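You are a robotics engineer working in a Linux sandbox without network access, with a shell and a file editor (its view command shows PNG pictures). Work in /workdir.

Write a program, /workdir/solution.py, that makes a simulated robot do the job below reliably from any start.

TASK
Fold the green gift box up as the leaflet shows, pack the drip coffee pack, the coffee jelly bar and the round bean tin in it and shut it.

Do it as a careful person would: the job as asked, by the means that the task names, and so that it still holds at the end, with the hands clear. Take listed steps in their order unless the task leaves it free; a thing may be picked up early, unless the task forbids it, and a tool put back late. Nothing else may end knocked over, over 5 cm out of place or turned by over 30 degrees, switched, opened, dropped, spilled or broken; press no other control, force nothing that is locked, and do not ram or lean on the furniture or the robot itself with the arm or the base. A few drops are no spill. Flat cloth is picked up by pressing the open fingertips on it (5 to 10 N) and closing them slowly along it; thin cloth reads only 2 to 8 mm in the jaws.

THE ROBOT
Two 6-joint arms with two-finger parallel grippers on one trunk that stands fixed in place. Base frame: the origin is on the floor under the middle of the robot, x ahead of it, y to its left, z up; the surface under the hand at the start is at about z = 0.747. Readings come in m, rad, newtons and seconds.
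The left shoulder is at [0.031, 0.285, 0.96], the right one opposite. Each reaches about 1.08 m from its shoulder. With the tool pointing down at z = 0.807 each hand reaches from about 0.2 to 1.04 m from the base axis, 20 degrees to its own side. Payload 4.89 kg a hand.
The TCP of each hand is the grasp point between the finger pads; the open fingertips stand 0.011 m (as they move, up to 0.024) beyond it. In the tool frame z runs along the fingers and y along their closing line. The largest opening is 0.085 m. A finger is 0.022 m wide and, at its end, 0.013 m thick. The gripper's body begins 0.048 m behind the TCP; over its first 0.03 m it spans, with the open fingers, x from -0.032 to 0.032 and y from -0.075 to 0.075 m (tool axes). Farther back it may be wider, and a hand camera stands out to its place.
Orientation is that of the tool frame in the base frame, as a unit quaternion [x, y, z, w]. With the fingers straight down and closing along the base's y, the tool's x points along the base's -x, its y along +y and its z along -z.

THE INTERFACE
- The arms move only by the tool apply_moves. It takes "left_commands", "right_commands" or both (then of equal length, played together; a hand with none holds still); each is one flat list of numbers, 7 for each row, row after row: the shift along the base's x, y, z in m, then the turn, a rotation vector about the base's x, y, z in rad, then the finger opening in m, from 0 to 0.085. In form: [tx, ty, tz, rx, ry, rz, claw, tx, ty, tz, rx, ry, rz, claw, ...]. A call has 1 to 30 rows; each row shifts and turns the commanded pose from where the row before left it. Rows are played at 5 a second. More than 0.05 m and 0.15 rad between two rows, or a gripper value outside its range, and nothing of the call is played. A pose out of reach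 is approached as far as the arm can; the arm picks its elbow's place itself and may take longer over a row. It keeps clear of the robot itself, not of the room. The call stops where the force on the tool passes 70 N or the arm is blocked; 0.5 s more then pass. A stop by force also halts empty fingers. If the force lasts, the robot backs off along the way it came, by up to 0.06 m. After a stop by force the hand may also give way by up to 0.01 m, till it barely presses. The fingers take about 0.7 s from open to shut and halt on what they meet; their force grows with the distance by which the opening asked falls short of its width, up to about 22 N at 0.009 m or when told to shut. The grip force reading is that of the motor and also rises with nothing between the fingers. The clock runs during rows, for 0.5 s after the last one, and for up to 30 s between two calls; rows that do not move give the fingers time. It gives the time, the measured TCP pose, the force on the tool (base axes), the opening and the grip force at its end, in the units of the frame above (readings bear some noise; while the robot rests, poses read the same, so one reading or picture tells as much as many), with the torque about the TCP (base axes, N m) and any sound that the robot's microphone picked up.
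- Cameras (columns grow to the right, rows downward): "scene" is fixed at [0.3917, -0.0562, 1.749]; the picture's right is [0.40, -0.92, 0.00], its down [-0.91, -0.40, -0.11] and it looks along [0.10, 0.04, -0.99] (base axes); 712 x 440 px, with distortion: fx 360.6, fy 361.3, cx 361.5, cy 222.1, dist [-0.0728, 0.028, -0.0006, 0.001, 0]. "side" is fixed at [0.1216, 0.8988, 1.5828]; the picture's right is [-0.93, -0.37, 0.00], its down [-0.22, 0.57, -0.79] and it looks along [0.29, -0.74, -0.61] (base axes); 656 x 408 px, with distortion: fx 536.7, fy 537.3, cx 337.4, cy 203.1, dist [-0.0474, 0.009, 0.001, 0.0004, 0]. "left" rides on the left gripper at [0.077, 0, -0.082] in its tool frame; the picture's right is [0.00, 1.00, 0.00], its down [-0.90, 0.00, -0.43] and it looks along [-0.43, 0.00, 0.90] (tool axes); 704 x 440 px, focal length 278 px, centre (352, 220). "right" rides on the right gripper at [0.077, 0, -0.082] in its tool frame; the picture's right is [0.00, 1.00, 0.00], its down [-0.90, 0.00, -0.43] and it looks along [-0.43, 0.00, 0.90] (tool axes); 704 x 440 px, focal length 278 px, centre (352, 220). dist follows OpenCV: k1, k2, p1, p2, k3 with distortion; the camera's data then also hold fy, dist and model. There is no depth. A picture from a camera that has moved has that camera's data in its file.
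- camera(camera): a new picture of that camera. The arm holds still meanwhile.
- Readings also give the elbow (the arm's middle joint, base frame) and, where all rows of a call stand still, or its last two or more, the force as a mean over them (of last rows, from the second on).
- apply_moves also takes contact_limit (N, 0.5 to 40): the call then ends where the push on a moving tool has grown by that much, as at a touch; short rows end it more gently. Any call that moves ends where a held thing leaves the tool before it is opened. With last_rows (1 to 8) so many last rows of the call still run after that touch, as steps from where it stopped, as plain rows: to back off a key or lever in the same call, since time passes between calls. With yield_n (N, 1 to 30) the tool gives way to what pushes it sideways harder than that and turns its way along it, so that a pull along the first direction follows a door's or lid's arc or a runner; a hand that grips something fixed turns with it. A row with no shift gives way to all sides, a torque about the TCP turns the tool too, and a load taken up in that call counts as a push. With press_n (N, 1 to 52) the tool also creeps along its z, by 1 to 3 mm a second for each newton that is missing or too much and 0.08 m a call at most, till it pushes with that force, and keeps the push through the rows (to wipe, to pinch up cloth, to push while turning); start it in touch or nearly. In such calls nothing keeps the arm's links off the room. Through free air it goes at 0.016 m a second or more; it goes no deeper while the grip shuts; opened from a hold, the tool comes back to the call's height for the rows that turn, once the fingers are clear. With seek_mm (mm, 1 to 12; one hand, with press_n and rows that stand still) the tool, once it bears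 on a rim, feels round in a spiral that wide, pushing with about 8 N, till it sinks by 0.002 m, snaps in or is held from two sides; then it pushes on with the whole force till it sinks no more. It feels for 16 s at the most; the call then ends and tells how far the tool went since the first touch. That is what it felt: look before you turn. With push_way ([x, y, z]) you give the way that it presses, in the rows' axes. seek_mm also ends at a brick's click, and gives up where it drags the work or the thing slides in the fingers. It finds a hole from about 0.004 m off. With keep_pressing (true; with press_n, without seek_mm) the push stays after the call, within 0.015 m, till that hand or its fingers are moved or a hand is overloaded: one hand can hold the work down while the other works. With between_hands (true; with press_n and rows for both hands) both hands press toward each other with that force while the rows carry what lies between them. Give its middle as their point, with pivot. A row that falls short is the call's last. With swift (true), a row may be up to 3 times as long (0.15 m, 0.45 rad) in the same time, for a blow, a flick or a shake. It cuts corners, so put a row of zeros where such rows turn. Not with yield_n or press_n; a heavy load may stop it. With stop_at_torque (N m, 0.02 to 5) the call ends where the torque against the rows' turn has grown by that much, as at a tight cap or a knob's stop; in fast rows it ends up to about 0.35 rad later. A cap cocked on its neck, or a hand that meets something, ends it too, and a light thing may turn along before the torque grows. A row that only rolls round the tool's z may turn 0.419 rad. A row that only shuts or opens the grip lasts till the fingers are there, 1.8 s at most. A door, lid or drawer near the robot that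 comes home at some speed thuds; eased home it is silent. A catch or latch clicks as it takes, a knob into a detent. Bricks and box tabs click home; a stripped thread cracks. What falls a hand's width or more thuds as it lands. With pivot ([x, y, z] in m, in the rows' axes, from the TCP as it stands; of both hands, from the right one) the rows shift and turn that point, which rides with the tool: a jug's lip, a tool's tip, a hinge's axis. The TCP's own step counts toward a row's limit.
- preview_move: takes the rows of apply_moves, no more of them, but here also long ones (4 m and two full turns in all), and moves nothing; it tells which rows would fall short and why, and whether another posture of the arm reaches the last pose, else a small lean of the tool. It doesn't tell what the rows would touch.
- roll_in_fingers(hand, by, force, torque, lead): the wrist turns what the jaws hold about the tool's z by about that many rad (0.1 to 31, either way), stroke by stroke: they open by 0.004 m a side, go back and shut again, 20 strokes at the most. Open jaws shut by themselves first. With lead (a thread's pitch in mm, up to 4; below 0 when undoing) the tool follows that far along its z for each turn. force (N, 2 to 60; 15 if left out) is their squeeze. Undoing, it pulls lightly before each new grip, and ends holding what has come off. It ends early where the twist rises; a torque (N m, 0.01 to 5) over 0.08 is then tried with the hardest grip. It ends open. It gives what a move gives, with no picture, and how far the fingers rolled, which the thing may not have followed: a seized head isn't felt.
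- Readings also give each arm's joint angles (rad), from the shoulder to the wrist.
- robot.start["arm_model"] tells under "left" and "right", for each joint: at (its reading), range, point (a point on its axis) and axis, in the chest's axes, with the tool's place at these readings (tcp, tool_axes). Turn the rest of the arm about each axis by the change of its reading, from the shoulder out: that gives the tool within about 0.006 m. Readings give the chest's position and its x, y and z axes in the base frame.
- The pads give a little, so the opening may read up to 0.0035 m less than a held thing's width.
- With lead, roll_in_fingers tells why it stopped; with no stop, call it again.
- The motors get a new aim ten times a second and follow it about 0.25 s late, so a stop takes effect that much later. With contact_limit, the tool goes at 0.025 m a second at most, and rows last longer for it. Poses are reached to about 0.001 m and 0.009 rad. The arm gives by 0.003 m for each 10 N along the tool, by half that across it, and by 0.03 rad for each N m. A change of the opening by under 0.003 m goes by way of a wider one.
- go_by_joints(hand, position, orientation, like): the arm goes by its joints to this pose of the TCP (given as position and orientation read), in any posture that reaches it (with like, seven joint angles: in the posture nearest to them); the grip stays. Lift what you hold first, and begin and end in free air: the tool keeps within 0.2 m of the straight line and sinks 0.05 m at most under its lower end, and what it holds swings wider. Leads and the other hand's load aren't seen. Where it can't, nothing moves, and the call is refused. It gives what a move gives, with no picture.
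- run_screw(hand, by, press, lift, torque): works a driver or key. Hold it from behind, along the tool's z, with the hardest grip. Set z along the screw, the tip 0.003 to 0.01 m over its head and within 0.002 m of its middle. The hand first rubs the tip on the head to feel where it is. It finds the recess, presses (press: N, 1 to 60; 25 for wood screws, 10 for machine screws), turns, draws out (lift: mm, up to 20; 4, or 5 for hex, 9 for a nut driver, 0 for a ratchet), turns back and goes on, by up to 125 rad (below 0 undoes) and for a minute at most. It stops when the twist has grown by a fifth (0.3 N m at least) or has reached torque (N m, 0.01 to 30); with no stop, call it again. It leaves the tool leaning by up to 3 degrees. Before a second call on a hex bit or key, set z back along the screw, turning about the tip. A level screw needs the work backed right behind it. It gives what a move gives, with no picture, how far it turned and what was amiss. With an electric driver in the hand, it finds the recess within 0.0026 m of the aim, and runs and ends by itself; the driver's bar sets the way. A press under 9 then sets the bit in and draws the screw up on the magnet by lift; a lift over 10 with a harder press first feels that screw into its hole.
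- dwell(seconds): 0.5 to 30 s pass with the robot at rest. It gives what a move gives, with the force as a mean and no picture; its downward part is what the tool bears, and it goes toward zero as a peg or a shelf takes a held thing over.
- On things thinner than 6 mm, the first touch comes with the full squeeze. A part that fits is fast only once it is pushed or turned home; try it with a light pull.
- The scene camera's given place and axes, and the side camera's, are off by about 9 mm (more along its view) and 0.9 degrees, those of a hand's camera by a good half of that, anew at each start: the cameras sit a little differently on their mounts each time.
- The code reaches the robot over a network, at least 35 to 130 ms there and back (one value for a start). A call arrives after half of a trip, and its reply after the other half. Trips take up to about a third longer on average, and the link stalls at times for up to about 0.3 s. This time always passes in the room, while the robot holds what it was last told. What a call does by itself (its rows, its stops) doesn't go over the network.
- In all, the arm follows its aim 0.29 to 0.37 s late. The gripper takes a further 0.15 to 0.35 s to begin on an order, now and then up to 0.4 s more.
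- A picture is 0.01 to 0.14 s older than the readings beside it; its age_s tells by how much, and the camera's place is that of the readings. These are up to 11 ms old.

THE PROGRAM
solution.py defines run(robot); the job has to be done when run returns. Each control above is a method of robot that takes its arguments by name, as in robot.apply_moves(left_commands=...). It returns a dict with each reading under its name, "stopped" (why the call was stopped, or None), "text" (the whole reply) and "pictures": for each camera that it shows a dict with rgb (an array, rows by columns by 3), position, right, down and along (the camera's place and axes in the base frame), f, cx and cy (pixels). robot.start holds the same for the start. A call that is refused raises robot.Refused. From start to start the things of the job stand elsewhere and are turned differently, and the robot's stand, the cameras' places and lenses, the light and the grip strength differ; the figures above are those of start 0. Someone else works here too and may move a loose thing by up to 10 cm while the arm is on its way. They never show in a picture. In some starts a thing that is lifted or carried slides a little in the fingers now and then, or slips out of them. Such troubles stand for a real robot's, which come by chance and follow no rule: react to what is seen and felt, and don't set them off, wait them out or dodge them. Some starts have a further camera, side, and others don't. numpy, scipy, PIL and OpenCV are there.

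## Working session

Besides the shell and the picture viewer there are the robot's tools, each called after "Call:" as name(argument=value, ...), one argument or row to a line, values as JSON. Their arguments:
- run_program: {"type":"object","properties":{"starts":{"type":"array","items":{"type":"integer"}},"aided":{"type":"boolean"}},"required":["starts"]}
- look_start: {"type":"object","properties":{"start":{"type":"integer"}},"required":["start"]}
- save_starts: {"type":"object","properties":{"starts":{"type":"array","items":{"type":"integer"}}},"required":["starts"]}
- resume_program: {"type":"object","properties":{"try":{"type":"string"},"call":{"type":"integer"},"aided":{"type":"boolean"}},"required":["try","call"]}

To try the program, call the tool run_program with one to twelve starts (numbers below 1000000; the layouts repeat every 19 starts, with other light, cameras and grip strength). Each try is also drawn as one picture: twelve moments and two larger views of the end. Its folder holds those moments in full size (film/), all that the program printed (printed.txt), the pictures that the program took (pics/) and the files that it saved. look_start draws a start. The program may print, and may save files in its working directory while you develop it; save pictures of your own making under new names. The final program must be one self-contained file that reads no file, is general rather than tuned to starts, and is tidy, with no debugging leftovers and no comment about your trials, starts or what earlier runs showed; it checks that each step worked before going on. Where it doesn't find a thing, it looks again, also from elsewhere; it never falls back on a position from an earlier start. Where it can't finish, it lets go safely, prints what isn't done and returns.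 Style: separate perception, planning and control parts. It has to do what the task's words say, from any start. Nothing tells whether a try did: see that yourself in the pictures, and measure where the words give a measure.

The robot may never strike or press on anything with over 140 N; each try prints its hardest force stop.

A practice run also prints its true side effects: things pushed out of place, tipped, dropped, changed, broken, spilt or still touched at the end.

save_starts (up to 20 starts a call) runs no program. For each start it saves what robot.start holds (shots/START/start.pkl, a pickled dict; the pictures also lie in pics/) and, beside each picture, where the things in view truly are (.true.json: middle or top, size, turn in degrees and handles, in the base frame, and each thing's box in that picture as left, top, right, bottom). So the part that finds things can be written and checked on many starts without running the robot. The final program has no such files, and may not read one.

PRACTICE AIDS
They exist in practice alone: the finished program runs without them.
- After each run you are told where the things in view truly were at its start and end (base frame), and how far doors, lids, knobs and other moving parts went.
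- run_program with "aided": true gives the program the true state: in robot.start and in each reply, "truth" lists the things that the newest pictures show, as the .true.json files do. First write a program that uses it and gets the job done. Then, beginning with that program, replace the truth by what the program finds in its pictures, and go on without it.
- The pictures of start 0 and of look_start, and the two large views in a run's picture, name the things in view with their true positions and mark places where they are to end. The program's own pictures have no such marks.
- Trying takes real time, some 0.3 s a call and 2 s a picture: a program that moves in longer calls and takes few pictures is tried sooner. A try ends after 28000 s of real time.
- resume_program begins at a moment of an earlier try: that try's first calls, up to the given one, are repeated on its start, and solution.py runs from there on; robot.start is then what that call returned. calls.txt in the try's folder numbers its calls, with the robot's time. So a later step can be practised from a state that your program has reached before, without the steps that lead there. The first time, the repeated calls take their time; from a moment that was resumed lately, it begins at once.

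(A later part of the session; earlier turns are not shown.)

```bash
cd /workdir; wc -l src/*.py; cat dev/build.sh; cat src/00_head.py src/10_model.py
```

```text
   97 src/00_head.py
  165 src/10_model.py
  348 src/20_vision.py
  313 src/30_plan.py
  106 src/40_control.py
  572 src/50_job.py
   13 src/60_run.py
 1614 total
#!/bin/bash
# build.sh final | build.sh "stop=3,tries=2" | build.sh "stop=9" RUN STEP
cd /workdir; cat src/*.py > solution.py
[ "$1" = final ] && exit 0
X=""
if [ -n "$2" ]; then f=$(ls -d /workdir/runs/$2*/ | head -1)state$3.pkl; c=$(python3 -c "import pickle;print(pickle.load(open('$f','rb'))['call'])"); X="state='$f',call=$c,"; echo "resume $(basename $(dirname $f)) call $c"; fi
printf "\n\nCFG=dict($X$1)\n" >> solution.py; cat dev/tail.py >> solution.py
python3 -m pyflakes solution.py 2>/dev/null | grep -v redefin | head
"""Fold the green gift box as its leaflet shows, pack the three coffee goods in it and shut it.

The file has six parts: geometry, models of the things, perception, planning, control and the job.
Lengths are in m and angles in degrees. The box's own frame lies on the table under the middle of
its floor: u points to the lid, v to the left and z up.
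"""
import re
from contextlib import suppress
from dataclasses import dataclass, field, replace
from functools import partial

import cv2
import numpy as np
from scipy.spatial.transform import Rotation

# ======================================================================================
# Geometry
# ======================================================================================

TABLE = 0.747
TIP = 0.024                     # the shut fingertips stand this far beyond the TCP
U, V, Z = np.eye(3)
HANDS = ("left", "right")
SIDE = {"left": 1, "right": -1}
OTHER = {"left": "right", "right": "left"}


def vec(*parts):
    return np.array(parts, float)


def unit(way):
    return np.asarray(way, float) / np.linalg.norm(way)


def sin(angle):
    return np.sin(np.radians(angle))


def cos(angle):
    return np.cos(np.radians(angle))


def wrap(angle, period=360):
    return (angle + period / 2) % period - period / 2


def turn(axis, angle):
    return Rotation.from_rotvec(unit(axis) * np.radians(angle))


def facing(fingers, camera):
    """The tool's orientation with its fingers along one way and its camera toward another."""
    z = unit(fingers)
    x = unit(camera - z * np.dot(camera, z))
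    return Rotation.from_matrix(np.column_stack([x, np.cross(z, x), z]))


DOWN = facing(-Z, -U)


def finger_length(width):
    """How far the fingertips stand beyond the TCP at this opening."""
    return float(np.interp(width, [0.02, 0.04, 0.06, 0.085], [TIP, 0.0225, 0.019, 0.011]))


@dataclass(frozen=True)
class Pose:
    """A hand: the place of its fingertips if they were shut, its orientation and its opening."""
    tip: np.ndarray
    rot: Rotation
    width: float = 0.0

    @property
    def tcp(self):
        return self.tip - self.rot.apply(TIP * Z)

    @property
    def heading(self):
        """The turn about the vertical, counted from the pose DOWN."""
        x, y, z, w = (self.rot * DOWN.inv()).as_quat()
        return wrap(2 * np.degrees(np.arctan2(z, w)))

    def shifted(self, shift):
        return replace(self, tip=self.tip + shift)

    def opened(self, width):
        return replace(self, width=width)

    def turned(self, rotation, centre):
        return Pose(centre + rotation.apply(self.tip - centre), rotation * self.rot, self.width)

    def toward(self, goal, share):
        swing = Rotation.from_rotvec((goal.rot * self.rot.inv()).as_rotvec() * share)
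        return Pose(self.tip + (goal.tip - self.tip) * share, swing * self.rot, goal.width)


# ======================================================================================
# Models of the things
# ======================================================================================

HALF_CARD = 0.00075
FLOOR_U, FLOOR_V = 0.056, 0.0905        # the floor's creases
EAR_V = 0.0885                          # the ears' creases
FRONT_U = 0.1195                        # the front wall's free edge
LID_U, TUCK_U = 0.12, 0.23              # the creases of the lid and the tuck flap
WING_V, WING_DEPTH = 0.0825, 0.056      # the wings' creases, and how far a folded wing reaches from the lid's back
EAR_TOP = 0.064                         # the height of the ears once the walls stand


def mirrored(outline, along_u=1, along_v=1):
    return [(u * along_u, v * along_v) for u, v in outline]


def both_sides(outline):
    return outline + mirrored(outline, 1, -1)[::-1]


def strip(start, end, half_start, half_end):
    return [(-half_start, start), (half_start, start), (half_end, end), (-half_end, end)]


def cut_pattern():
    """The blank. Panel name -> (parent, a point on its crease, the crease's axis, its outline)."""
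    ear = [(0.058, EAR_V), (0.058, 0.135), (0.061, 0.139), (0.1018, 0.139), (0.1165, 0.114), (0.1172, EAR_V)]
    wing = [(0.1225, WING_V), (0.125, 0.096), (0.134, 0.110), (0.1475, 0.1228), (0.169, 0.137), (0.204, 0.137),
            (0.2248, WING_V)]
    front = [(-FLOOR_U, EAR_V), (-FRONT_U, EAR_V), (-FRONT_U, 0.012), (-0.1095, 0.007)]
    tuck = [(TUCK_U, 0.0775), (0.267, 0.0775), (0.2778, 0.0742), (0.2847, 0.0665), (0.287, 0.056)]
    panels = {
        "floor": (None, 0 * U, U, both_sides([(-FLOOR_U, FLOOR_V), (FLOOR_U, FLOOR_V)])),
        "front": ("floor", -FLOOR_U * U, V, both_sides(front)),
        "back": ("floor", FLOOR_U * U, -V, both_sides([(FLOOR_U, EAR_V), (LID_U, EAR_V)])),
        "lid": ("back", LID_U * U, -V, both_sides([(LID_U, WING_V), (TUCK_U, WING_V)])),
        "tuck": ("lid", TUCK_U * U, -V, both_sides(tuck)),
    }
    for side, s in SIDE.items():
        for name, parent, crease, outline in (
                ("front ear", "front", EAR_V, mirrored(ear, -1)),
                ("back ear", "back", EAR_V, ear),
                ("wing", "lid", WING_V, wing),
                ("outer", "floor", FLOOR_V, strip(FLOOR_V, 0.1545, 0.056, 0.056)),
                ("bridge", f"{side} outer", 0.1545, strip(0.1545, 0.1595, 0.053, 0.053)),
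                ("inner", f"{side} bridge", 0.1595, strip(0.1595, 0.2212, 0.053, 0.0505))):
            panels[f"{side} {name}"] = (parent, s * crease * V, s * U, mirrored(outline, 1, s))
    return {name: (*joint, np.array([(u, v, 0) for u, v in outline])) for name, (*joint, outline) in panels.items()}


PANELS = cut_pattern()
PLACE = ("x", "y", "yaw")


def turn_matrix(axis, angle):
    return cv2.Rodrigues(axis * np.radians(angle))[0]


@dataclass(frozen=True)
class Placed:
    """A frame that lies on the table."""
    x: float = 0.0
    y: float = 0.0
    yaw: float = 0.0

    @property
    def centre(self):
        return vec(self.x, self.y, TABLE)

    def way(self, *parts):
        return turn_matrix(Z, self.yaw) @ vec(*parts)

    def point(self, *parts):
        return self.centre + self.way(*parts)

    def local(self, points):
        return (points - self.centre) @ turn_matrix(Z, self.yaw)

    def hand(self, point, rot, width=0.0, finger=None):
        """The pose that has the fingertips at a point of this frame: the middle between them, or
        the inner edge of the one that lies on the side `finger`."""
        tip = np.asarray(point, float)
        if finger is not None:
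            closing = rot.apply(V)
            tip = tip - closing * np.sign(closing @ finger) * width / 2
        tip = tip + rot.apply(Z) * (TIP - finger_length(width))
        return Pose(self.point(*tip), turn(Z, self.yaw) * rot, width)

    def moved(self, u, v, swing=0.0):
        x, y, _ = self.point(u, v, 0)
        return replace(self, x=x, y=y, yaw=self.yaw + swing)


@dataclass(frozen=True)
class Box(Placed):
    """The box with the angle of each fold; a fold that is not named lies flat."""
    folds: dict = field(default_factory=dict)

    def value(self, name):
        return getattr(self, name) if name in PLACE else self.folds.get(name, 0.0)

    def changed(self, values):
        place = {name: value for name, value in values.items() if name in PLACE}
        folds = {name: value for name, value in values.items() if name not in PLACE}
        return replace(self, **place, folds={**self.folds, **folds})

    def frames(self):
        """Panel name -> the rotation and shift that take it from the flat blank to its place."""
        frames = {None: (np.eye(3), HALF_CARD * Z)}
        for name, (parent, crease, axis, _) in PANELS.items():
            rot, shift = frames[parent]
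            fold = turn_matrix(axis, self.value(name))
            frames[name] = (rot @ fold, rot @ (crease - fold @ crease) + shift)
        return frames

    def faces(self, eye=None):
        """The panels' outlines in the base frame; with `eye`, those of the sides seen from there."""
        frames, yaw, faces = self.frames(), turn_matrix(Z, self.yaw), []
        for name, (*_, outline) in PANELS.items():
            rot, shift = yaw @ frames[name][0], yaw @ frames[name][1] + self.centre
            corners = outline @ rot.T + shift
            if eye is not None:
                corners = corners + rot[:, 2] * HALF_CARD * np.sign(rot[:, 2] @ (eye - corners[0]))
            faces.append(corners)
        return faces


@dataclass(frozen=True)
class Kind:
    """One of the goods: its size, and the colours that it is known by."""
    name: str
    length: float
    width: float
    height: float
    mark: str
    body: str

    @property
    def is_round(self):
        return self.length == self.width


DRIP = Kind("drip coffee pack", 0.085, 0.052, 0.022, "blue", "pale")
JELLY = Kind("coffee jelly bar", 0.090, 0.032, 0.020, "red", "red")
TIN = Kind("round bean tin", 0.055, 0.055, 0.022, "gold", "dark")
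GOODS = (DRIP, JELLY, TIN)


@dataclass(frozen=True)
class Good(Placed):
    """One of the goods, with its length along its own u."""
    kind: Kind = None

    def faces(self, eye=None):
        if self.kind.is_round:
            outline = [(cos(angle), sin(angle), 0) for angle in range(0, 360, 30)]
        else:
            outline = [(1, 1, 0), (-1, 1, 0), (-1, -1, 0), (1, -1, 0)]
        foot = (np.array(outline) * vec(self.kind.length, self.kind.width, 0) / 2) @ turn_matrix(Z, self.yaw).T
        foot = foot + self.centre
        top = foot + self.kind.height * Z
        return [top] + [np.array([foot[i - 1], foot[i], top[i], top[i - 1]]) for i in range(len(foot))]
```

```bash
cd /workdir; cat src/40_control.py
```

```text
# ======================================================================================
# Control
# ======================================================================================

ROW_TIME, MOST_ROWS = 0.2, 30


class Mishap(Exception):
    """A move, a grip or a look did not go as planned; the step may be tried again."""


class Arms:
    """Moves the hands through poses, and keeps track of what they were last told and what they felt."""

    def __init__(self, robot):
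        self.robot, self.reading, self.clicks = robot, robot.start, 0
        self.aim = {hand: self.measured(hand).opened(min(WIDE, self.width(hand))) for hand in HANDS}

    def measured(self, hand):
        rot = Rotation.from_quat(self.reading[f"{hand}_orientation"])
        return Pose(np.array(self.reading[f"{hand}_position"]) + rot.apply(TIP * Z), rot, self.width(hand))

    def width(self, hand):
        return max(0.0, float(self.reading[f"{hand}_width"]))

    def call(self, control, **arguments):
        try:
            self.reading = getattr(self.robot, control)(**arguments)
        except self.robot.Refused as refusal:
            raise Mishap(f"{control} was refused: {refusal}") from refusal
        self.clicks += sum(line.count("click") for line in self.reading["text"].splitlines() if "heard" in line)

    def rows(self, paths, speed, spin):
        """The paths cut into rows of poses, in step with each other and led by the present aims."""
        rows = [{hand: self.aim[hand] for hand in paths}]
        for goals in zip(*paths.values()):
            starts, goals = rows[-1], dict(zip(paths, goals))
            time = max(max(np.linalg.norm(goals[hand].tip - starts[hand].tip) / speed,
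                           np.degrees((goals[hand].rot * starts[hand].rot.inv()).magnitude()) / spin) for hand in paths)
            count = max(1, int(np.ceil(time / ROW_TIME - 1e-6)))
            rows += [{hand: starts[hand].toward(goals[hand], (i + 1) / count) for hand in paths} for i in range(count)]
        return rows

    def play(self, rows, options):
        commands = {f"{hand}_commands": [float(number) for last, row in zip(rows, rows[1:]) for number in (
            *(row[hand].tcp - last[hand].tcp), *(row[hand].rot * last[hand].rot.inv()).as_rotvec(), row[hand].width)]
            for hand in rows[0]}
        self.call("apply_moves", **commands, **options)
        stopped, fell_short = self.reading["stopped"], "out of reach" in self.reading["text"]
        for hand, pose in rows[-1].items():
            on_course = not (stopped or fell_short or "press_n" in options)
            self.aim[hand] = pose if on_course else self.measured(hand).opened(pose.width)
        if fell_short and any(np.linalg.norm(pose.tcp - self.aim[hand].tcp) > 0.004 for hand, pose in rows[-1].items()):
            raise Mishap("a pose was out of reach")
        return stopped

    def move(self, paths, speed=0.22, spin=40, rest=0, carrying=False, **options):
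        """Moves the hands, each to a pose or through a list of poses. Returns whether a touch ended the move."""
        paths = {hand: path if isinstance(path, list) else [path] for hand, path in paths.items()}
        rows = self.rows({hand: path + path[-1:] * rest for hand, path in paths.items()}, speed, spin)
        while len(rows) > 1:
            stopped = self.play(rows[:MOST_ROWS + 1], options)
            if not stopped:
                rows = rows[MOST_ROWS:]
            elif "as much as was asked" in stopped:
                return True
            elif "left the tool" in stopped and not carrying:
                # Card that slides out from between the fingers ends the call too: go on with the rest.
                played = int(re.search(r"row (\d+)", stopped).group(1))
                rest_of_rows = rows[min(played + 1, len(rows) - 1):]
                rows = self.rows({hand: [row[hand] for row in rest_of_rows] for hand in paths}, speed, spin)
            else:
                raise Mishap(stopped.split(";")[0])
        return False

    def go(self, hand, path, **how):
        return self.move({hand: path}, **how)

    def shift(self, hand, shift, **how):
        return self.go(hand, self.aim[hand].shifted(shift), **how)

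    def grip(self, hand, width, **how):
        self.go(hand, self.aim[hand].opened(width), rest=3, **how)

    def wait(self, seconds):
        self.call("dwell", seconds=seconds)

    def press(self, hand, force, keep=False, rest=6):
        """Presses straight down from where the hand is."""
        self.go(hand, self.aim[hand], rest=rest, press_n=force, push_way=[0, 0, -1], keep_pressing=keep)

    def hold_down(self, hand, pose, force):
        """Sets a fingertip down from just above a pose and keeps it pressing."""
        self.go(hand, pose.shifted(0.012 * Z))
        self.go(hand, pose.shifted(0.002 * Z), speed=0.05)
        self.press(hand, force, keep=True)

    def lift_off(self, hand, shift=0.03 * Z):
        """Ends a press. The push lingers in the robot's own aim, so that is set anew in free air."""
        self.shift(hand, shift)
        pose = self.measured(hand).opened(self.aim[hand].width)
        self.call("go_by_joints", hand=hand, position=pose.tcp.tolist(), orientation=pose.rot.as_quat().tolist(),
                  like=list(self.reading[f"{hand}_joint angles"]))
        self.aim[hand] = pose
```

```bash
cd /workdir; cat src/30_plan.py
```

```text
# ======================================================================================
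# Planning: where things go, and the poses of the hands for each fold
# ======================================================================================

WIDE = 0.085
ARM_ROOT = vec(0.06, 0.42, 0.96)        # the left arm's first axis at shoulder height
ARM_REACH, WRIST = 0.90, 0.266          # from there to the wrist, and from the wrist to the fingertips
FINGERS = np.array([(x, side * y, -z) for x in (-0.011, 0.011) for side in (-1, 1)
                    for y, z in ((0.0065, 0), (0.013, 0.008), (0.013, 0.04))])
UPRIGHT = 89.0                          # the back wall while the lid is worked
AJAR = 34.0                             # the lid while the tuck flap is folded: the wings are just inside the walls
FOLDED = 65.0                           # a flap that is folded further than this cannot be outside its wall


def leaning(hand, out=0.0, back=0.0, roll=0.0):
    """Fingers down, with the hand leaning to its own side and to -u. A roll of 90 has the camera outside."""
    return turn(V, -back) * turn(U, -SIDE[hand] * out) * turn(Z, -SIDE[hand] * roll) * DOWN


def standoff(rot, normal):
    """How far the shut fingertips stay from a panel's middle plane when they touch it on the side `normal`."""
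    return float((rot.apply(FINGERS) @ -normal).max()) + HALF_CARD


def within_reach(hand, pose):
    """The pose, leaning toward the shoulder about its fingertips as far as the arm's length asks."""
    root = ARM_ROOT * vec(1, SIDE[hand], 1)
    for lean in range(0, 31, 2):
        trial = pose.turned(turn(np.cross(Z, root - pose.tip), lean), pose.tip)
        if np.linalg.norm(trial.tip - trial.rot.apply(Z) * WRIST - root) < ARM_REACH:
            break
    return trial


def lookout(place, hand, aside=0.24, ahead=0.0, height=0.27, heading=0.0):
    """A hand clear of the work, with its camera on it."""
    frame = Placed(place.x, place.y)
    return within_reach(hand, frame.hand((ahead, SIDE[hand] * aside, height), turn(Z, heading) * DOWN, WIDE))


# ---- Room on the table

class Layout:
    """The free table top, and where the box and the goods should go on it."""

    def __init__(self, table, blank):
        self.table = table
        band = table[:, np.abs(GRID_Y[0] - blank.y) < 0.25].mean(axis=1)
        self.near = float(GRID_X[np.argmax(band > 0.5), 0])
        self.backdrop = (cv2.dilate(table.astype(np.uint8), disc(0.02)) > 0) | (GRID_X < self.near + 0.05)
        self.blocked = cv2.dilate((~table & (GRID_X > self.near + 0.06)).astype(np.uint8), disc(0.03)) > 0

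    def room_for(self, box, wishes):
        """The box, shifted to lie on the free table and near the wished-for places (place, weight)."""
        half = int(0.3 / CELL)
        shape = stencil(box, half)
        trouble = np.pad(self.blocked + 0.1 * (GRID_X < self.near - 0.03), half).astype(np.float32)
        cost = cv2.matchTemplate(trouble, shape, cv2.TM_CCORR) * CELL ** 2 * 10
        for place, weight in wishes:
            cost += weight * ((GRID_X - place.x) ** 2 + (GRID_Y - place.y) ** 2)
        cell = np.unravel_index(np.argmin(cost), cost.shape)
        return replace(box, x=float(GRID_X[cell]), y=float(GRID_Y[cell]))

    def folding_place(self, box):
        """Square to the robot, near the table's edge, where both hands reach round the open blank."""
        wish = Placed(float(np.clip(0.56, self.near + 0.07, self.near + 0.11)), 0.07)
        return self.room_for(replace(box, yaw=0.0), [(wish, 1.0)])

    def packing_place(self, box):
        """Far enough from the robot's body for hands that lean toward it."""
        return replace(box, x=max(box.x, 0.54), yaw=0.0)

    def route(self, box, goal):
        """The places through which the blank slides and turns to a goal."""
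        span, stops = wrap(goal.yaw - box.yaw), [box]
        count = int(abs(span) / 12) + 1
        for step in range(count):
            stop = replace(box, yaw=box.yaw + span * step / count)
            stops.append(self.room_for(stop, [(goal, 1.0), (stops[-1], 0.5 if step else 2.0)]))
        return stops + [replace(goal, yaw=box.yaw + span)]

    def keep_clear(self, blank):
        """The cells that the blank and the fingers will pass over."""
        goal = self.folding_place(blank)
        zone = np.any([footprint(stop, 0.03) for stop in self.route(blank, goal)], axis=0)
        return zone | ((np.abs(GRID_X - goal.x) < 0.11) & (np.abs(GRID_Y - goal.y) < 0.285))

    def parking_place(self, good, others, zone):
        """The nearest free place for a good outside the zone, with its length along x."""
        taken = np.any([cv2.dilate(zone.astype(np.uint8), disc(0.06)) > 0,
                        cv2.dilate(self.blocked.astype(np.uint8), disc(0.05)) > 0,
                        *[footprint(other, 0.075) for other in others]], axis=0)
        free = ~taken & (GRID_X > max(self.near + 0.07, 0.38)) & (np.hypot(GRID_X, GRID_Y) < 0.97)
        cost = np.where(free, np.hypot(GRID_X - good.x, GRID_Y - good.y), np.inf)
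        cell = np.unravel_index(np.argmin(cost), cost.shape)
        return replace(good, x=float(GRID_X[cell]), y=float(GRID_Y[cell]), yaw=0.0) if free.any() else None


# ---- The front and the back wall

LIFT_V = 0.035                          # beside the notch in the front wall's edge


def floor_hold(box, hand, v):
    """A fingertip on the floor, in line with the other hand's push on the front wall and leaning away from it."""
    away = unit(box.way(0.6, 0, 0) + SIDE[hand] * V)
    rot = turn(np.cross(Z, away), 32) * DOWN
    return Pose(box.point(0.032, v, HALF_CARD + standoff(rot, Z)), rot)


def edge_finger(box, v, u, z, back=0.0):
    """The shut fingers in front of the front wall, with their leading edge at (u, z)."""
    rot = turn(V, -back) * DOWN
    return box.hand(vec(u, v, z) + rot.apply(0.011 * U), rot)


def edge_ramp(box, v, top):
    """Pushes against the flat wall's edge and rises with it. The finger gains on the edge's arc all the way, so
    the blank slides a little under the holding hand and the push that carries the edge up never slackens."""
    length = FRONT_U - FLOOR_U
    gains = {-0.004: 0.0045, 0.004: 0.007, 0.012: 0.008, 0.02: 0.009, 0.031: 0.0105, 0.042: 0.011}
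    return [edge_finger(box, v, gain - FLOOR_U - np.sqrt(length ** 2 - z ** 2), z)
            for z, gain in gains.items() if z <= top]


def wall_push(box, v):
    """From under the lifted edge until the front wall is past upright."""
    arc = ((0.075, 4, 0), (0.064, 4, 0), (0.057, 12, 3), (0.057, 25, 7), (0.057, 38, 11), (0.055, 52, 15),
           (0.048, 68, 15), (0.045, 85, 15), (0.045, 100, 15))
    return [edge_finger(box, v, -FLOOR_U - radius * cos(angle), radius * sin(angle), back)
            for radius, angle, back in arc]


def front_grip(box, hand, wall, floor=0.0, width=0.0, height=0.03, out=30, roll=-90):
    """The fingers astride the front wall, which is folded by `wall` on a floor tipped up by `floor`."""
    radius = 2 * FLOOR_U + 0.002 * min(1, floor / 30)
    crease = vec(FLOOR_U - radius * cos(floor), SIDE[hand] * 0.035, radius * sin(floor) + HALF_CARD)
    tilt = floor + wall - 90
    return box.hand(crease + turn(V, tilt).apply(Z) * height, leaning(hand, out, -tilt, roll), width)


def carried(pose, start, stop):
    """The pose of a hand that holds a thing, once the thing has gone from one place to another."""
    return pose.turned(turn(Z, stop.yaw - start.yaw), start.centre).shifted(stop.centre - start.centre)


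def lid_hold(box, hand):
    rot = leaning(hand, 45, -12, -90)
    return box.hand((0.215, SIDE[hand] * 0.055, 0.0095), rot)


def floor_flip(box, hand):
    """Carries the floor over the back crease. The hand stays nearly upright, the front wall giving way."""
    return [front_grip(box, hand, 90 - floor + np.clip(floor - 100, 0, 20), floor)
            for floor in (0, 10, 20, 30, 45, 60, 75, 90, 105, 120, 130, 136)]


# ---- The ears and the side walls

def ear_sweep(box, hand, wall):
    """A finger that sweeps one wall's ear from flat to well past its fold. The back ear is met with the hand
    rolled, to stay clear of the lid's wing."""
    s, end = SIDE[hand], 1 if wall == "back" else -1
    if wall == "front":
        stages = [(angle, 15, 0, 0, 0.024) for angle in (-25, 0, 22, 45, 67, 90, 112, 135)]
    else:
        stages = [(-15, 43, 0, 90, 0.04), (0, 40, 0, 90, 0.034), (22, 40, 5, 75, 0.026), (45, 38, 12, 50, 0.022),
                  (67, 32, 20, 25, 0.022), (90, 25, 25, 5, 0.022), (112, 18, 25, 0, 0.022), (135, 15, 25, 0, 0.022)]
    fold = box.value(wall)
    upward, inward = vec(end * cos(fold), 0, sin(fold)), vec(-end * sin(fold), 0, cos(fold))
    poses = []
    for angle, out, back, roll, height in stages:
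        rot = leaning(hand, out, back, roll)
        along, behind = s * V * cos(angle) + inward * sin(angle), s * V * sin(angle) - inward * cos(angle)
        point = vec(end * FLOOR_U, s * EAR_V, HALF_CARD) + upward * height + along * 0.036
        poses.append(box.hand(point + behind * standoff(rot, behind), rot))
    return poses


def strip_finger(box, hand, radius, angle, out=45):
    """A finger under a side strip, on an arc about its crease."""
    rot = leaning(hand, out, 0, -90)
    return box.hand(vec(0, SIDE[hand] * (FLOOR_V + radius * cos(angle)), radius * sin(angle)) - rot.apply(0.011 * U), rot)


def ear_press(box, hand, u, z):
    """The open fingers over the top edges of the two ears of one side."""
    return box.hand((u, SIDE[hand] * 0.093, z), leaning(hand, 12, 0, 90), 0.068)


def roll_finger(box, hand, v, z, width=0.042):
    """The open hand that rolls a side strip over the ears, by the place of its inner finger."""
    return box.hand((-0.006, SIDE[hand] * v, z), leaning(hand, 0, 8), width, finger=-SIDE[hand] * V)


def rim_press(box, hand, z):
    return box.hand((0, SIDE[hand] * 0.088, z), leaning(hand, 15, 12))


# ---- The goods

# Each good's v where it is set down, which leaves the hand room between the walls, and where it is to end.
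SLOTS = {DRIP: (0.011, 0.051), JELLY: (-0.022, -0.059), TIN: (-0.009, -0.009)}
LOW, HIGH = 0.05, 0.11                  # how high a good is carried over the table, and over the box
BETWEEN = 0.014                         # the tin is let go at this level, with the fingers just over its neighbours


def good_grip(good, hand, height=0.0, heading=0.0, width=0.0):
    """The fingers across a good, `height` over the grasp; of the headings that fit, the one nearest `heading`."""
    kind = good.kind
    yaw = heading if kind.is_round else heading + wrap(good.yaw - heading, 180)
    depth = 0.01 if kind.is_round else 0.015
    pose = Placed(good.x, good.y, yaw).hand((0, 0, kind.height - depth + height), DOWN, kind.width)
    return within_reach(hand, pose).opened(width)


def in_box(box, kind, v):
    return Good(*box.point(0, v, 0)[:2], box.yaw, kind)


def way_to_box(grip, hand, box, kind):
    """From the pose `grip`, carries a good low round the open lid to the side of the box, and lifts it there."""
    s, aside = SIDE[hand], 0.22
    beside = in_box(box.moved(-0.02, 0), kind, s * aside)
    return [grip.shifted(box.way(0, s * max(0, aside - s * box.local(grip.tip)[1]), 0)),
            *[good_grip(beside, hand, height) for height in (LOW, HIGH)]]


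def is_in_box(good, box):
    u, v, _ = box.local(good.centre)
    return abs(u) < FLOOR_U and abs(v) < FLOOR_V


def is_in_place(good, box):
    """Whether a good in the box is square and far enough toward its end to leave room for the tin."""
    end = SLOTS[good.kind][1]
    short = np.sign(end) * (end - box.local(good.centre)[1])
    return good.kind is TIN or (short < 0.004 and abs(wrap(good.yaw - box.yaw, 180)) < 6)


def over_box(box, v):
    """The hand's camera right over the front wall, where it sees all of the floor."""
    return box.hand((0.02, v, 0.165), DOWN)


def good_pusher(box, kind, v, above=0.0):
    """The flat back of a fingertip against a good at v, on the side away from the good's end of the box."""
    behind = -np.sign(SLOTS[kind][1]) * (kind.width / 2 + 0.0113)
    return box.hand((0, v + behind, kind.height - 0.007 + above), DOWN)


# ---- The lid

def lid_angle(box):
    """How many degrees past upright the lid is."""
    return box.value("back") + box.value("lid") - 90


def with_lid(box, shut, **folds):
    """The box with its lid `shut` degrees past upright."""
    return box.changed({"back": UPRIGHT, "lid": shut + 90 - UPRIGHT, **folds})


def wing_fork(box, hand, wing, width, away=0.0, aside=0.0):
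    """The fingers astride a wing from the lid's far end; `away` draws the hand back and `aside` outward."""
    s = SIDE[hand]
    rot, shift = box.changed({f"{hand} wing": wing}).frames()[f"{hand} wing"]
    fingers = facing(vec(-cos(5), -s * sin(5), 0), s * V)
    middle = rot @ vec(0.199 + away, s * 0.1155, 0) + shift
    return box.hand(middle + s * aside * V, Rotation.from_matrix(rot) * fingers, width)


def lid_clamp(box, hand, away):
    """From the side, one finger on the lid and one under its folded wing; `away` draws the hand back."""
    s = SIDE[hand]
    rot, shift = box.frames()["lid"]
    fingers = Rotation.from_matrix(rot) * facing(vec(-1, -s, 0), vec(-1, s, 0))
    middle = rot @ vec(LID_U + 0.061, s * 0.065, WING_DEPTH / 2 - HALF_CARD) + shift
    return box.hand(middle - fingers.apply(away * Z), fingers, WING_DEPTH).opened(WIDE)


def tuck_finger(box, hand, tuck, radius=0.04, back=20, gap=0.0):
    """The front finger of the open hand on the outside of the tuck flap."""
    rot = leaning(hand, 10, back, 90)
    flap, shift = box.changed({"tuck": tuck}).frames()["tuck"]
    outside, closing = -flap[:, 2], rot.apply(V)
    corner = min(0, -np.sign(closing @ U) * 0.0065 * closing @ outside) - 0.011 * abs(rot.apply(U) @ outside)
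    point = flap @ vec(TUCK_U + radius, SIDE[hand] * 0.01, 0) + shift + outside * (HALF_CARD + gap - corner)
    return box.hand(point, rot, 0.05, finger=-U)


def lid_corner(box, hand, tuck):
    """One fingertip on the lid and one on the tuck flap: the opening sets the flap's angle."""
    frames = box.changed({"tuck": tuck}).frames()
    on_tuck, on_lid = (frames[name][0] @ vec(TUCK_U + u, 0, -HALF_CARD) + frames[name][1]
                       for name, u in (("tuck", 0.036), ("lid", -0.036)))
    fingers = np.cross(V, on_lid - on_tuck)
    return box.hand((on_tuck + on_lid) / 2, facing(fingers, SIDE[hand] * V), float(np.linalg.norm(on_lid - on_tuck)))


def lid_press(box, hand, back):
    """The open hand with its rear fingertip on the lid, and the other one in front of the tuck flap."""
    rot, shift = box.frames()["lid"]
    return box.hand(rot @ vec(TUCK_U - 0.036, 0, -HALF_CARD) + shift, leaning(hand, 0, back, 90), 0.0445, finger=U)


def lid_closing(box, hand):
    """The hand's way from the lid's present angle until it is shut."""
    stops = [(lid_corner, *stop) for stop in ((40, 107), (46, 116), (52, 121), (58, 119), (64, 113), (68, 106))]
    stops += [(lid_press, *stop) for stop in ((72, 18), (78, 5), (84, -3), (89, -3))]
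    return [pose(with_lid(box, shut), hand, angle) for pose, shut, angle in stops if shut > min(lid_angle(box) - 6, 80)]
```

```bash
cd /workdir; sed -n 1,300p src/50_job.py
```

```text
# ======================================================================================
# The job
# ======================================================================================

PINCHED = 0.0008                        # an opening over this has card between the fingers
LID_PARTS = ("back", "lid", "tuck", "left wing", "right wing")


def strip_parts(hand):
    return tuple(f"{hand} {part}" for part in ("outer", "bridge", "inner"))


def distance(one, other):
    return float(np.hypot(one.x - other.x, one.y - other.y))


def check(condition, trouble):
    if not condition:
        raise Mishap(trouble)


class Job:
    """The steps of the job. Each checks its own result and raises Mishap if it is not there."""

    def __init__(self, robot):
        self.arms, self.eyes = Arms(robot), Eyes(robot)
        self.box = self.layout = None
        self.holder = None              # the hand that pinches the front wall
        self.carrier = None             # the hand that carries a good
        self.load = None                # that good, where it lay
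        self.clicks_before = {}         # side -> the clicks heard before its wall was first rolled over

    def steps(self):
        """What each step is to do, its action, and the folds that it may change."""
        ears = {hand: (f"{hand} front ear", f"{hand} back ear", "back") for hand in HANDS}
        return [
            ("find the blank", self.survey, ()),
            ("move the goods out of the way", self.clear_table, ()),
            ("raise the front wall", self.raise_front, ("front",)),
            ("slide the blank into place", self.place_blank, ("front",)),
            ("fold the front and back walls", self.fold_walls, ("front", "back")),
            *[(f"fold the {hand} ears in", partial(self.fold_ears, hand), ears[hand]) for hand in ("right", "left")],
            *[(f"raise the {hand} wall", partial(self.raise_side, hand), strip_parts(hand)) for hand in HANDS],
            *[(f"roll the {hand} wall over", partial(self.roll_side, hand), strip_parts(hand)) for hand in HANDS],
            ("slide the box into place", self.place_box, ()),
            *[(f"pack the {kind.name}", partial(self.pack, kind), ()) for kind in GOODS],
            ("fold the lid's wings and tuck flap", self.fold_flaps, LID_PARTS),
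            ("shut the lid", self.shut_lid, LID_PARTS),
        ]

    def attempt(self, action, folds, tries=4):
        for tried in range(tries):
            try:
                if tried:
                    self.withdraw()
                if tried and self.layout is not None:
                    self.look(*folds)
                return action()
            except Mishap as mishap:
                print(f"Trouble: {mishap}.")
        raise Mishap("it failed at every try")

    # ---- Looking, and getting about

    def park(self, *hands):
        self.arms.move({hand: lookout(self.box, hand) for hand in hands or HANDS})

    def free_hands(self):
        return [hand for hand in HANDS if self.arms.aim[hand].tip[2] > TABLE + 0.22 and hand != self.carrier]

    def expect(self, folds):
        self.box = self.box.changed(folds)

    def look(self, *unsure):
        """Finds the box anew; if the pictures do not settle it, from other places too. Returns the views."""
        views = []
        for elsewhere in (None, (0.16, -0.05, 0.33), (0.3, 0.05, 0.36)):
            if elsewhere and self.free_hands():
                self.arms.move({hand: lookout(self.box, hand, *elsewhere) for hand in self.free_hands()})
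            views = self.eyes.views() + views[:3]
            for view in views[:3]:
                view.keep_to(self.layout.backdrop)
            for far in (False, True):
                box, agreement, doubt = fit_box(views, self.box, unsure, far)
                if agreement > 0.55 and doubt < 0.002:
                    self.box = box
                    return views
        raise Mishap("the box was not seen as it should be")

    def close_in(self, plan):
        """Takes the hands to the poses that `plan` gives for the box, and follows the box if it has been moved."""
        for _ in range(4):
            known = self.box
            self.arms.move(plan(known))
            self.look()
            if distance(known, self.box) < 0.005 and abs(known.yaw - self.box.yaw) < 3:
                self.box = known
                return
            self.arms.move({hand: self.arms.aim[hand].shifted(0.08 * Z) for hand in plan(known)})
        raise Mishap("the box does not stay where it is")

    def withdraw(self):
        """Lets go of everything, a carried good where it came from, and takes both hands up and clear."""
        arms = self.arms
        for hand in HANDS:
            if hand == self.carrier and arms.width(hand) > 0.01:
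                back = good_grip(self.load, hand, HIGH, arms.aim[hand].heading)
                arms.go(hand, [arms.aim[hand].shifted((back.tip - arms.aim[hand].tip) * Z), back, back.shifted((LOW - HIGH) * Z)])
                arms.shift(hand, -(LOW + 0.001) * Z, contact_limit=4)
            if arms.aim[hand].tip[2] < TABLE + 0.22:
                if arms.width(hand) > PINCHED:
                    arms.grip(hand, min(WIDE, arms.width(hand) + 0.015))
                arms.lift_off(hand, arms.aim[hand].rot.apply(-0.06 * Z))
                arms.go(hand, within_reach(hand, arms.aim[hand].shifted(max(0, TABLE + 0.25 - arms.aim[hand].tip[2]) * Z)))
        self.holder = self.carrier = None
        if self.box is not None:
            self.park()

    def hold_front(self, hand, wall, **style):
        """Pinches the front wall and brings it to an angle; `style` goes to front_grip."""
        arms = self.arms
        if self.holder != hand:
            self.let_front_go()
            angle, width = max(70, self.box.value("front")), 0.04 if self.box.value("front") > 70 else 0.06
            self.close_in(lambda box: {hand: [front_grip(box, hand, angle, 0, width, height, **style)
                                              for height in (0.16, 0.1)]})
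            arms.go(hand, front_grip(self.box, hand, angle, 0, width, **style), speed=0.1)
            arms.grip(hand, 0.0)
            self.holder = hand
        arms.go(hand, front_grip(self.box, hand, wall, **style), speed=0.1)
        self.check_hold()
        self.expect({"front": wall})
        self.look()

    def check_hold(self):
        check(self.arms.width(self.holder) > PINCHED, "the front wall is not between the fingers")

    def let_front_go(self):
        if self.holder is not None:
            hand, self.holder = self.holder, None
            self.arms.grip(hand, 0.04)
            self.arms.shift(hand, self.arms.aim[hand].rot.apply(-0.07 * Z))
            self.arms.shift(hand, 0.08 * Z)
            self.park(hand)

    # ---- The table

    def survey(self):
        """Finds the blank, and from views of it all round learns the cameras' errors and the free table."""
        blank = find_blank(self.eyes.first_views()) if self.box is None else None
        for place in (Placed(0.6, 0.0), Placed(0.45, 0.15), Placed(0.7, -0.1)):
            if blank is None:
                self.arms.move({hand: lookout(place, hand, 0.3, height=0.33) for hand in HANDS})
                blank = find_blank(self.eyes.views())
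        check(blank is not None, "the blank was not seen")
        self.box, middle, views = blank, Placed(*blank.point(0.05, 0, 0)[:2]), []
        for hand in HANDS:
            for heading in (65, -65):
                self.arms.move({hand: lookout(middle, hand, 0.03, 0, 0.24, heading * SIDE[hand]),
                                OTHER[hand]: lookout(middle, OTHER[hand], 0.33, -0.03, 0.3)}, spin=42)
                views += self.eyes.views(hand, *([OTHER[hand]] if heading > 0 else []))
        self.park()
        views += self.eyes.views(*self.eyes.mounts)
        blank = self.eyes.calibrate(views)
        check(blank is not None, "the views of the blank do not agree")
        self.box, self.layout = blank, Layout(find_table(views, blank), blank)

    def find(self, *kinds):
        """The goods of these kinds, sought from ever other places until all are seen."""
        found = {}
        for elsewhere in (None, (0.42, 0, 0.3), (0.3, 0.15, 0.3), (0.12, -0.1, 0.33)):
            if elsewhere:
                self.arms.move({hand: lookout(self.box, hand, *elsewhere) for hand in self.free_hands()})
            views = self.eyes.views()
            found = {kind: found.get(kind) or find_good(views, kind, self.layout.table) for kind in kinds}
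            if all(found.values()):
                return list(found.values())
        raise Mishap("not seen: " + ", ".join(kind.name for kind, good in found.items() if good is None))

    def pick(self, good):
        """Picks a good up after a last look from close by, and returns the hand that has it."""
        arms, kind = self.arms, good.kind
        hand, height, heading = "left" if good.y > self.box.y else "right", 0.15, 0.0
        for _ in range(6):
            arms.go(hand, good_grip(good, hand, height, heading, WIDE))
            heading = arms.aim[hand].heading
            known, good = good, find_good(self.eyes.views(hand), kind, around(good, 0.16))
            check(good is not None, f"the {kind.name} is not where it was")
            if height < 0.1 and distance(known, good) < 0.005:
                break
            if height < 0.1:
                arms.go(hand, good_grip(known, hand, 0.15, heading, WIDE))
            height = 0.05 if distance(known, good) < 0.03 and height > 0.1 else 0.15
        else:
            raise Mishap(f"the {kind.name} does not stay where it is")
        width = kind.width + 0.02
        arms.go(hand, good_grip(good, hand, 0.025, heading, width), rest=1)
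        touched = arms.go(hand, good_grip(good, hand, 0, heading, width), contact_limit=6)
        check(not touched, f"the fingers met something beside the {kind.name}")
        arms.grip(hand, 0.0)
        self.check_grip(hand, kind)
        self.carrier, self.load = hand, good
        self.carry(good_grip(good, hand, LOW, heading))
        return hand

    def check_grip(self, hand, kind):
        check(abs(self.arms.width(hand) - kind.width) < 0.005, f"the {kind.name} is not in the fingers")

    def carry(self, path):
        self.arms.go(self.carrier, path, speed=0.18, carrying=True)
        self.check_grip(self.carrier, self.load.kind)

    def put_down(self, place, slack, level=0.0):
        """Lowers the carried good to a level above the table, opens by `slack` and rises. It may touch down
        early if it has slid in the fingers."""
        arms, hand = self.arms, self.carrier
        arms.go(hand, good_grip(place, hand, level - 0.001), contact_limit=4, carrying=True)
        check(arms.measured(hand).tip[2] < good_grip(place, hand, 0.03).tip[2], f"the {place.kind.name} does not go down")
        self.carrier = None
        arms.grip(hand, place.kind.width + slack)
        arms.go(hand, good_grip(place, hand, 0.04, width=place.kind.width + slack), speed=0.1)
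        arms.go(hand, good_grip(place, hand, 0.12, width=place.kind.width + slack))

    def clear_table(self):
        """Parks the goods that lie where the blank or the fingers will pass."""
        for _ in range(6):
            goods, zone = self.find(*GOODS), self.layout.keep_clear(self.box)
            in_the_way = [good for good in goods if (footprint(good, 0.005) & zone).any()]
            if not in_the_way:
                return
            good = max(in_the_way, key=lambda good: distance(good, self.box))
            place = self.layout.parking_place(good, [other for other in goods if other is not good], zone)
            check(place is not None, f"there is no room for the {good.kind.name}")
            self.carry(good_grip(place, self.pick(good), LOW))
            self.put_down(place, 0.02)
            self.park()
            self.look()
        raise Mishap("the goods are still in the way")

    # ---- The front and the back wall

    def raise_front(self):
        """Lifts the flat wall by its edge, then pushes it up from below; the other hand holds the floor."""
        if self.box.value("front") > 40:
            return
        arms = self.arms
        hand = "left" if sin(self.box.yaw) < 0.1 else "right"
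        other, v = OTHER[hand], LIFT_V * SIDE[hand] * (1 if cos(self.box.yaw) > 0 else -1)
        self.close_in(lambda box: {hand: edge_finger(box, v, -0.135, 0.08),
                                   other: floor_hold(box, other, v).shifted(0.08 * Z)})
        for _ in range(5):
            arms.hold_down(other, floor_hold(self.box, other, v), 13)
            if self.box.value("front") >= 13:
                break
            # A first small lift leaves the edge a little above the table, where the finger's face can carry it.
            top, rests_at = (0.02, 3) if self.box.value("front") < 2 else (0.042, 22)
            arms.go(hand, edge_finger(self.box, v, -FRONT_U - 0.005, 0.012))
            arms.go(hand, edge_finger(self.box, v, -FRONT_U - 0.005, -0.004), speed=0.03, rest=1)
            arms.go(hand, edge_ramp(self.box, v, top), speed=0.03)
            arms.wait(4)
            arms.go(hand, edge_finger(self.box, v, -0.135, 0.06))
            arms.lift_off(other, 0.015 * Z)
            self.box = self.box.moved(0.007, 0).changed({"front": rests_at})
            self.look("front")
        else:
            raise Mishap("the front wall's edge did not come up")
        arms.go(hand, wall_push(self.box, v), speed=0.1)
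        arms.wait(3)
        arms.shift(hand, self.box.way(-0.03, 0, 0.06))
        arms.lift_off(other)
        arms.move({side: arms.aim[side].shifted(0.1 * Z) for side in HANDS})
        self.park()
        self.expect({"front": 52})
        self.look("front")
        check(self.box.value("front") > 40, "the front wall did not stay up")

    def place_blank(self):
        """Slides and turns the blank by its front wall to where both hands can work on it."""
        goal = self.layout.folding_place(self.box)
        route = self.layout.route(self.box, goal)
        hand = "left" if np.mean([stop.point(-FLOOR_U, 0, 0)[1] for stop in route]) > goal.y else "right"
        span = route[-1].yaw - route[0].yaw
        roll = min((-90, 90), key=lambda roll: abs(wrap(self.box.yaw - SIDE[hand] * roll) + span / 2))
        self.arms.go(OTHER[hand], lookout(goal, OTHER[hand], 0.33))
        self.hold_front(hand, 90, out=0, roll=roll)
        self.slide(self.layout.route(self.box, goal))
        self.expect({"front": 55})
        self.look("front")
        check(distance(self.box, goal) < 0.03 and abs(self.box.yaw) < 5, "the blank did not arrive")

    def slide(self, route):
        """Takes the box by its pinched front wall through these places, and lets go."""
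        grip = self.arms.aim[self.holder]
        self.arms.go(self.holder, [carried(grip, self.box, stop) for stop in route], speed=0.08, spin=25)
        self.box = replace(self.box, x=route[-1].x, y=route[-1].y, yaw=wrap(route[-1].yaw))
        self.let_front_go()
        self.park()

    def fold_walls(self):
        """Sets both creases by folding them far past upright and waiting, since the card springs back. The back
```

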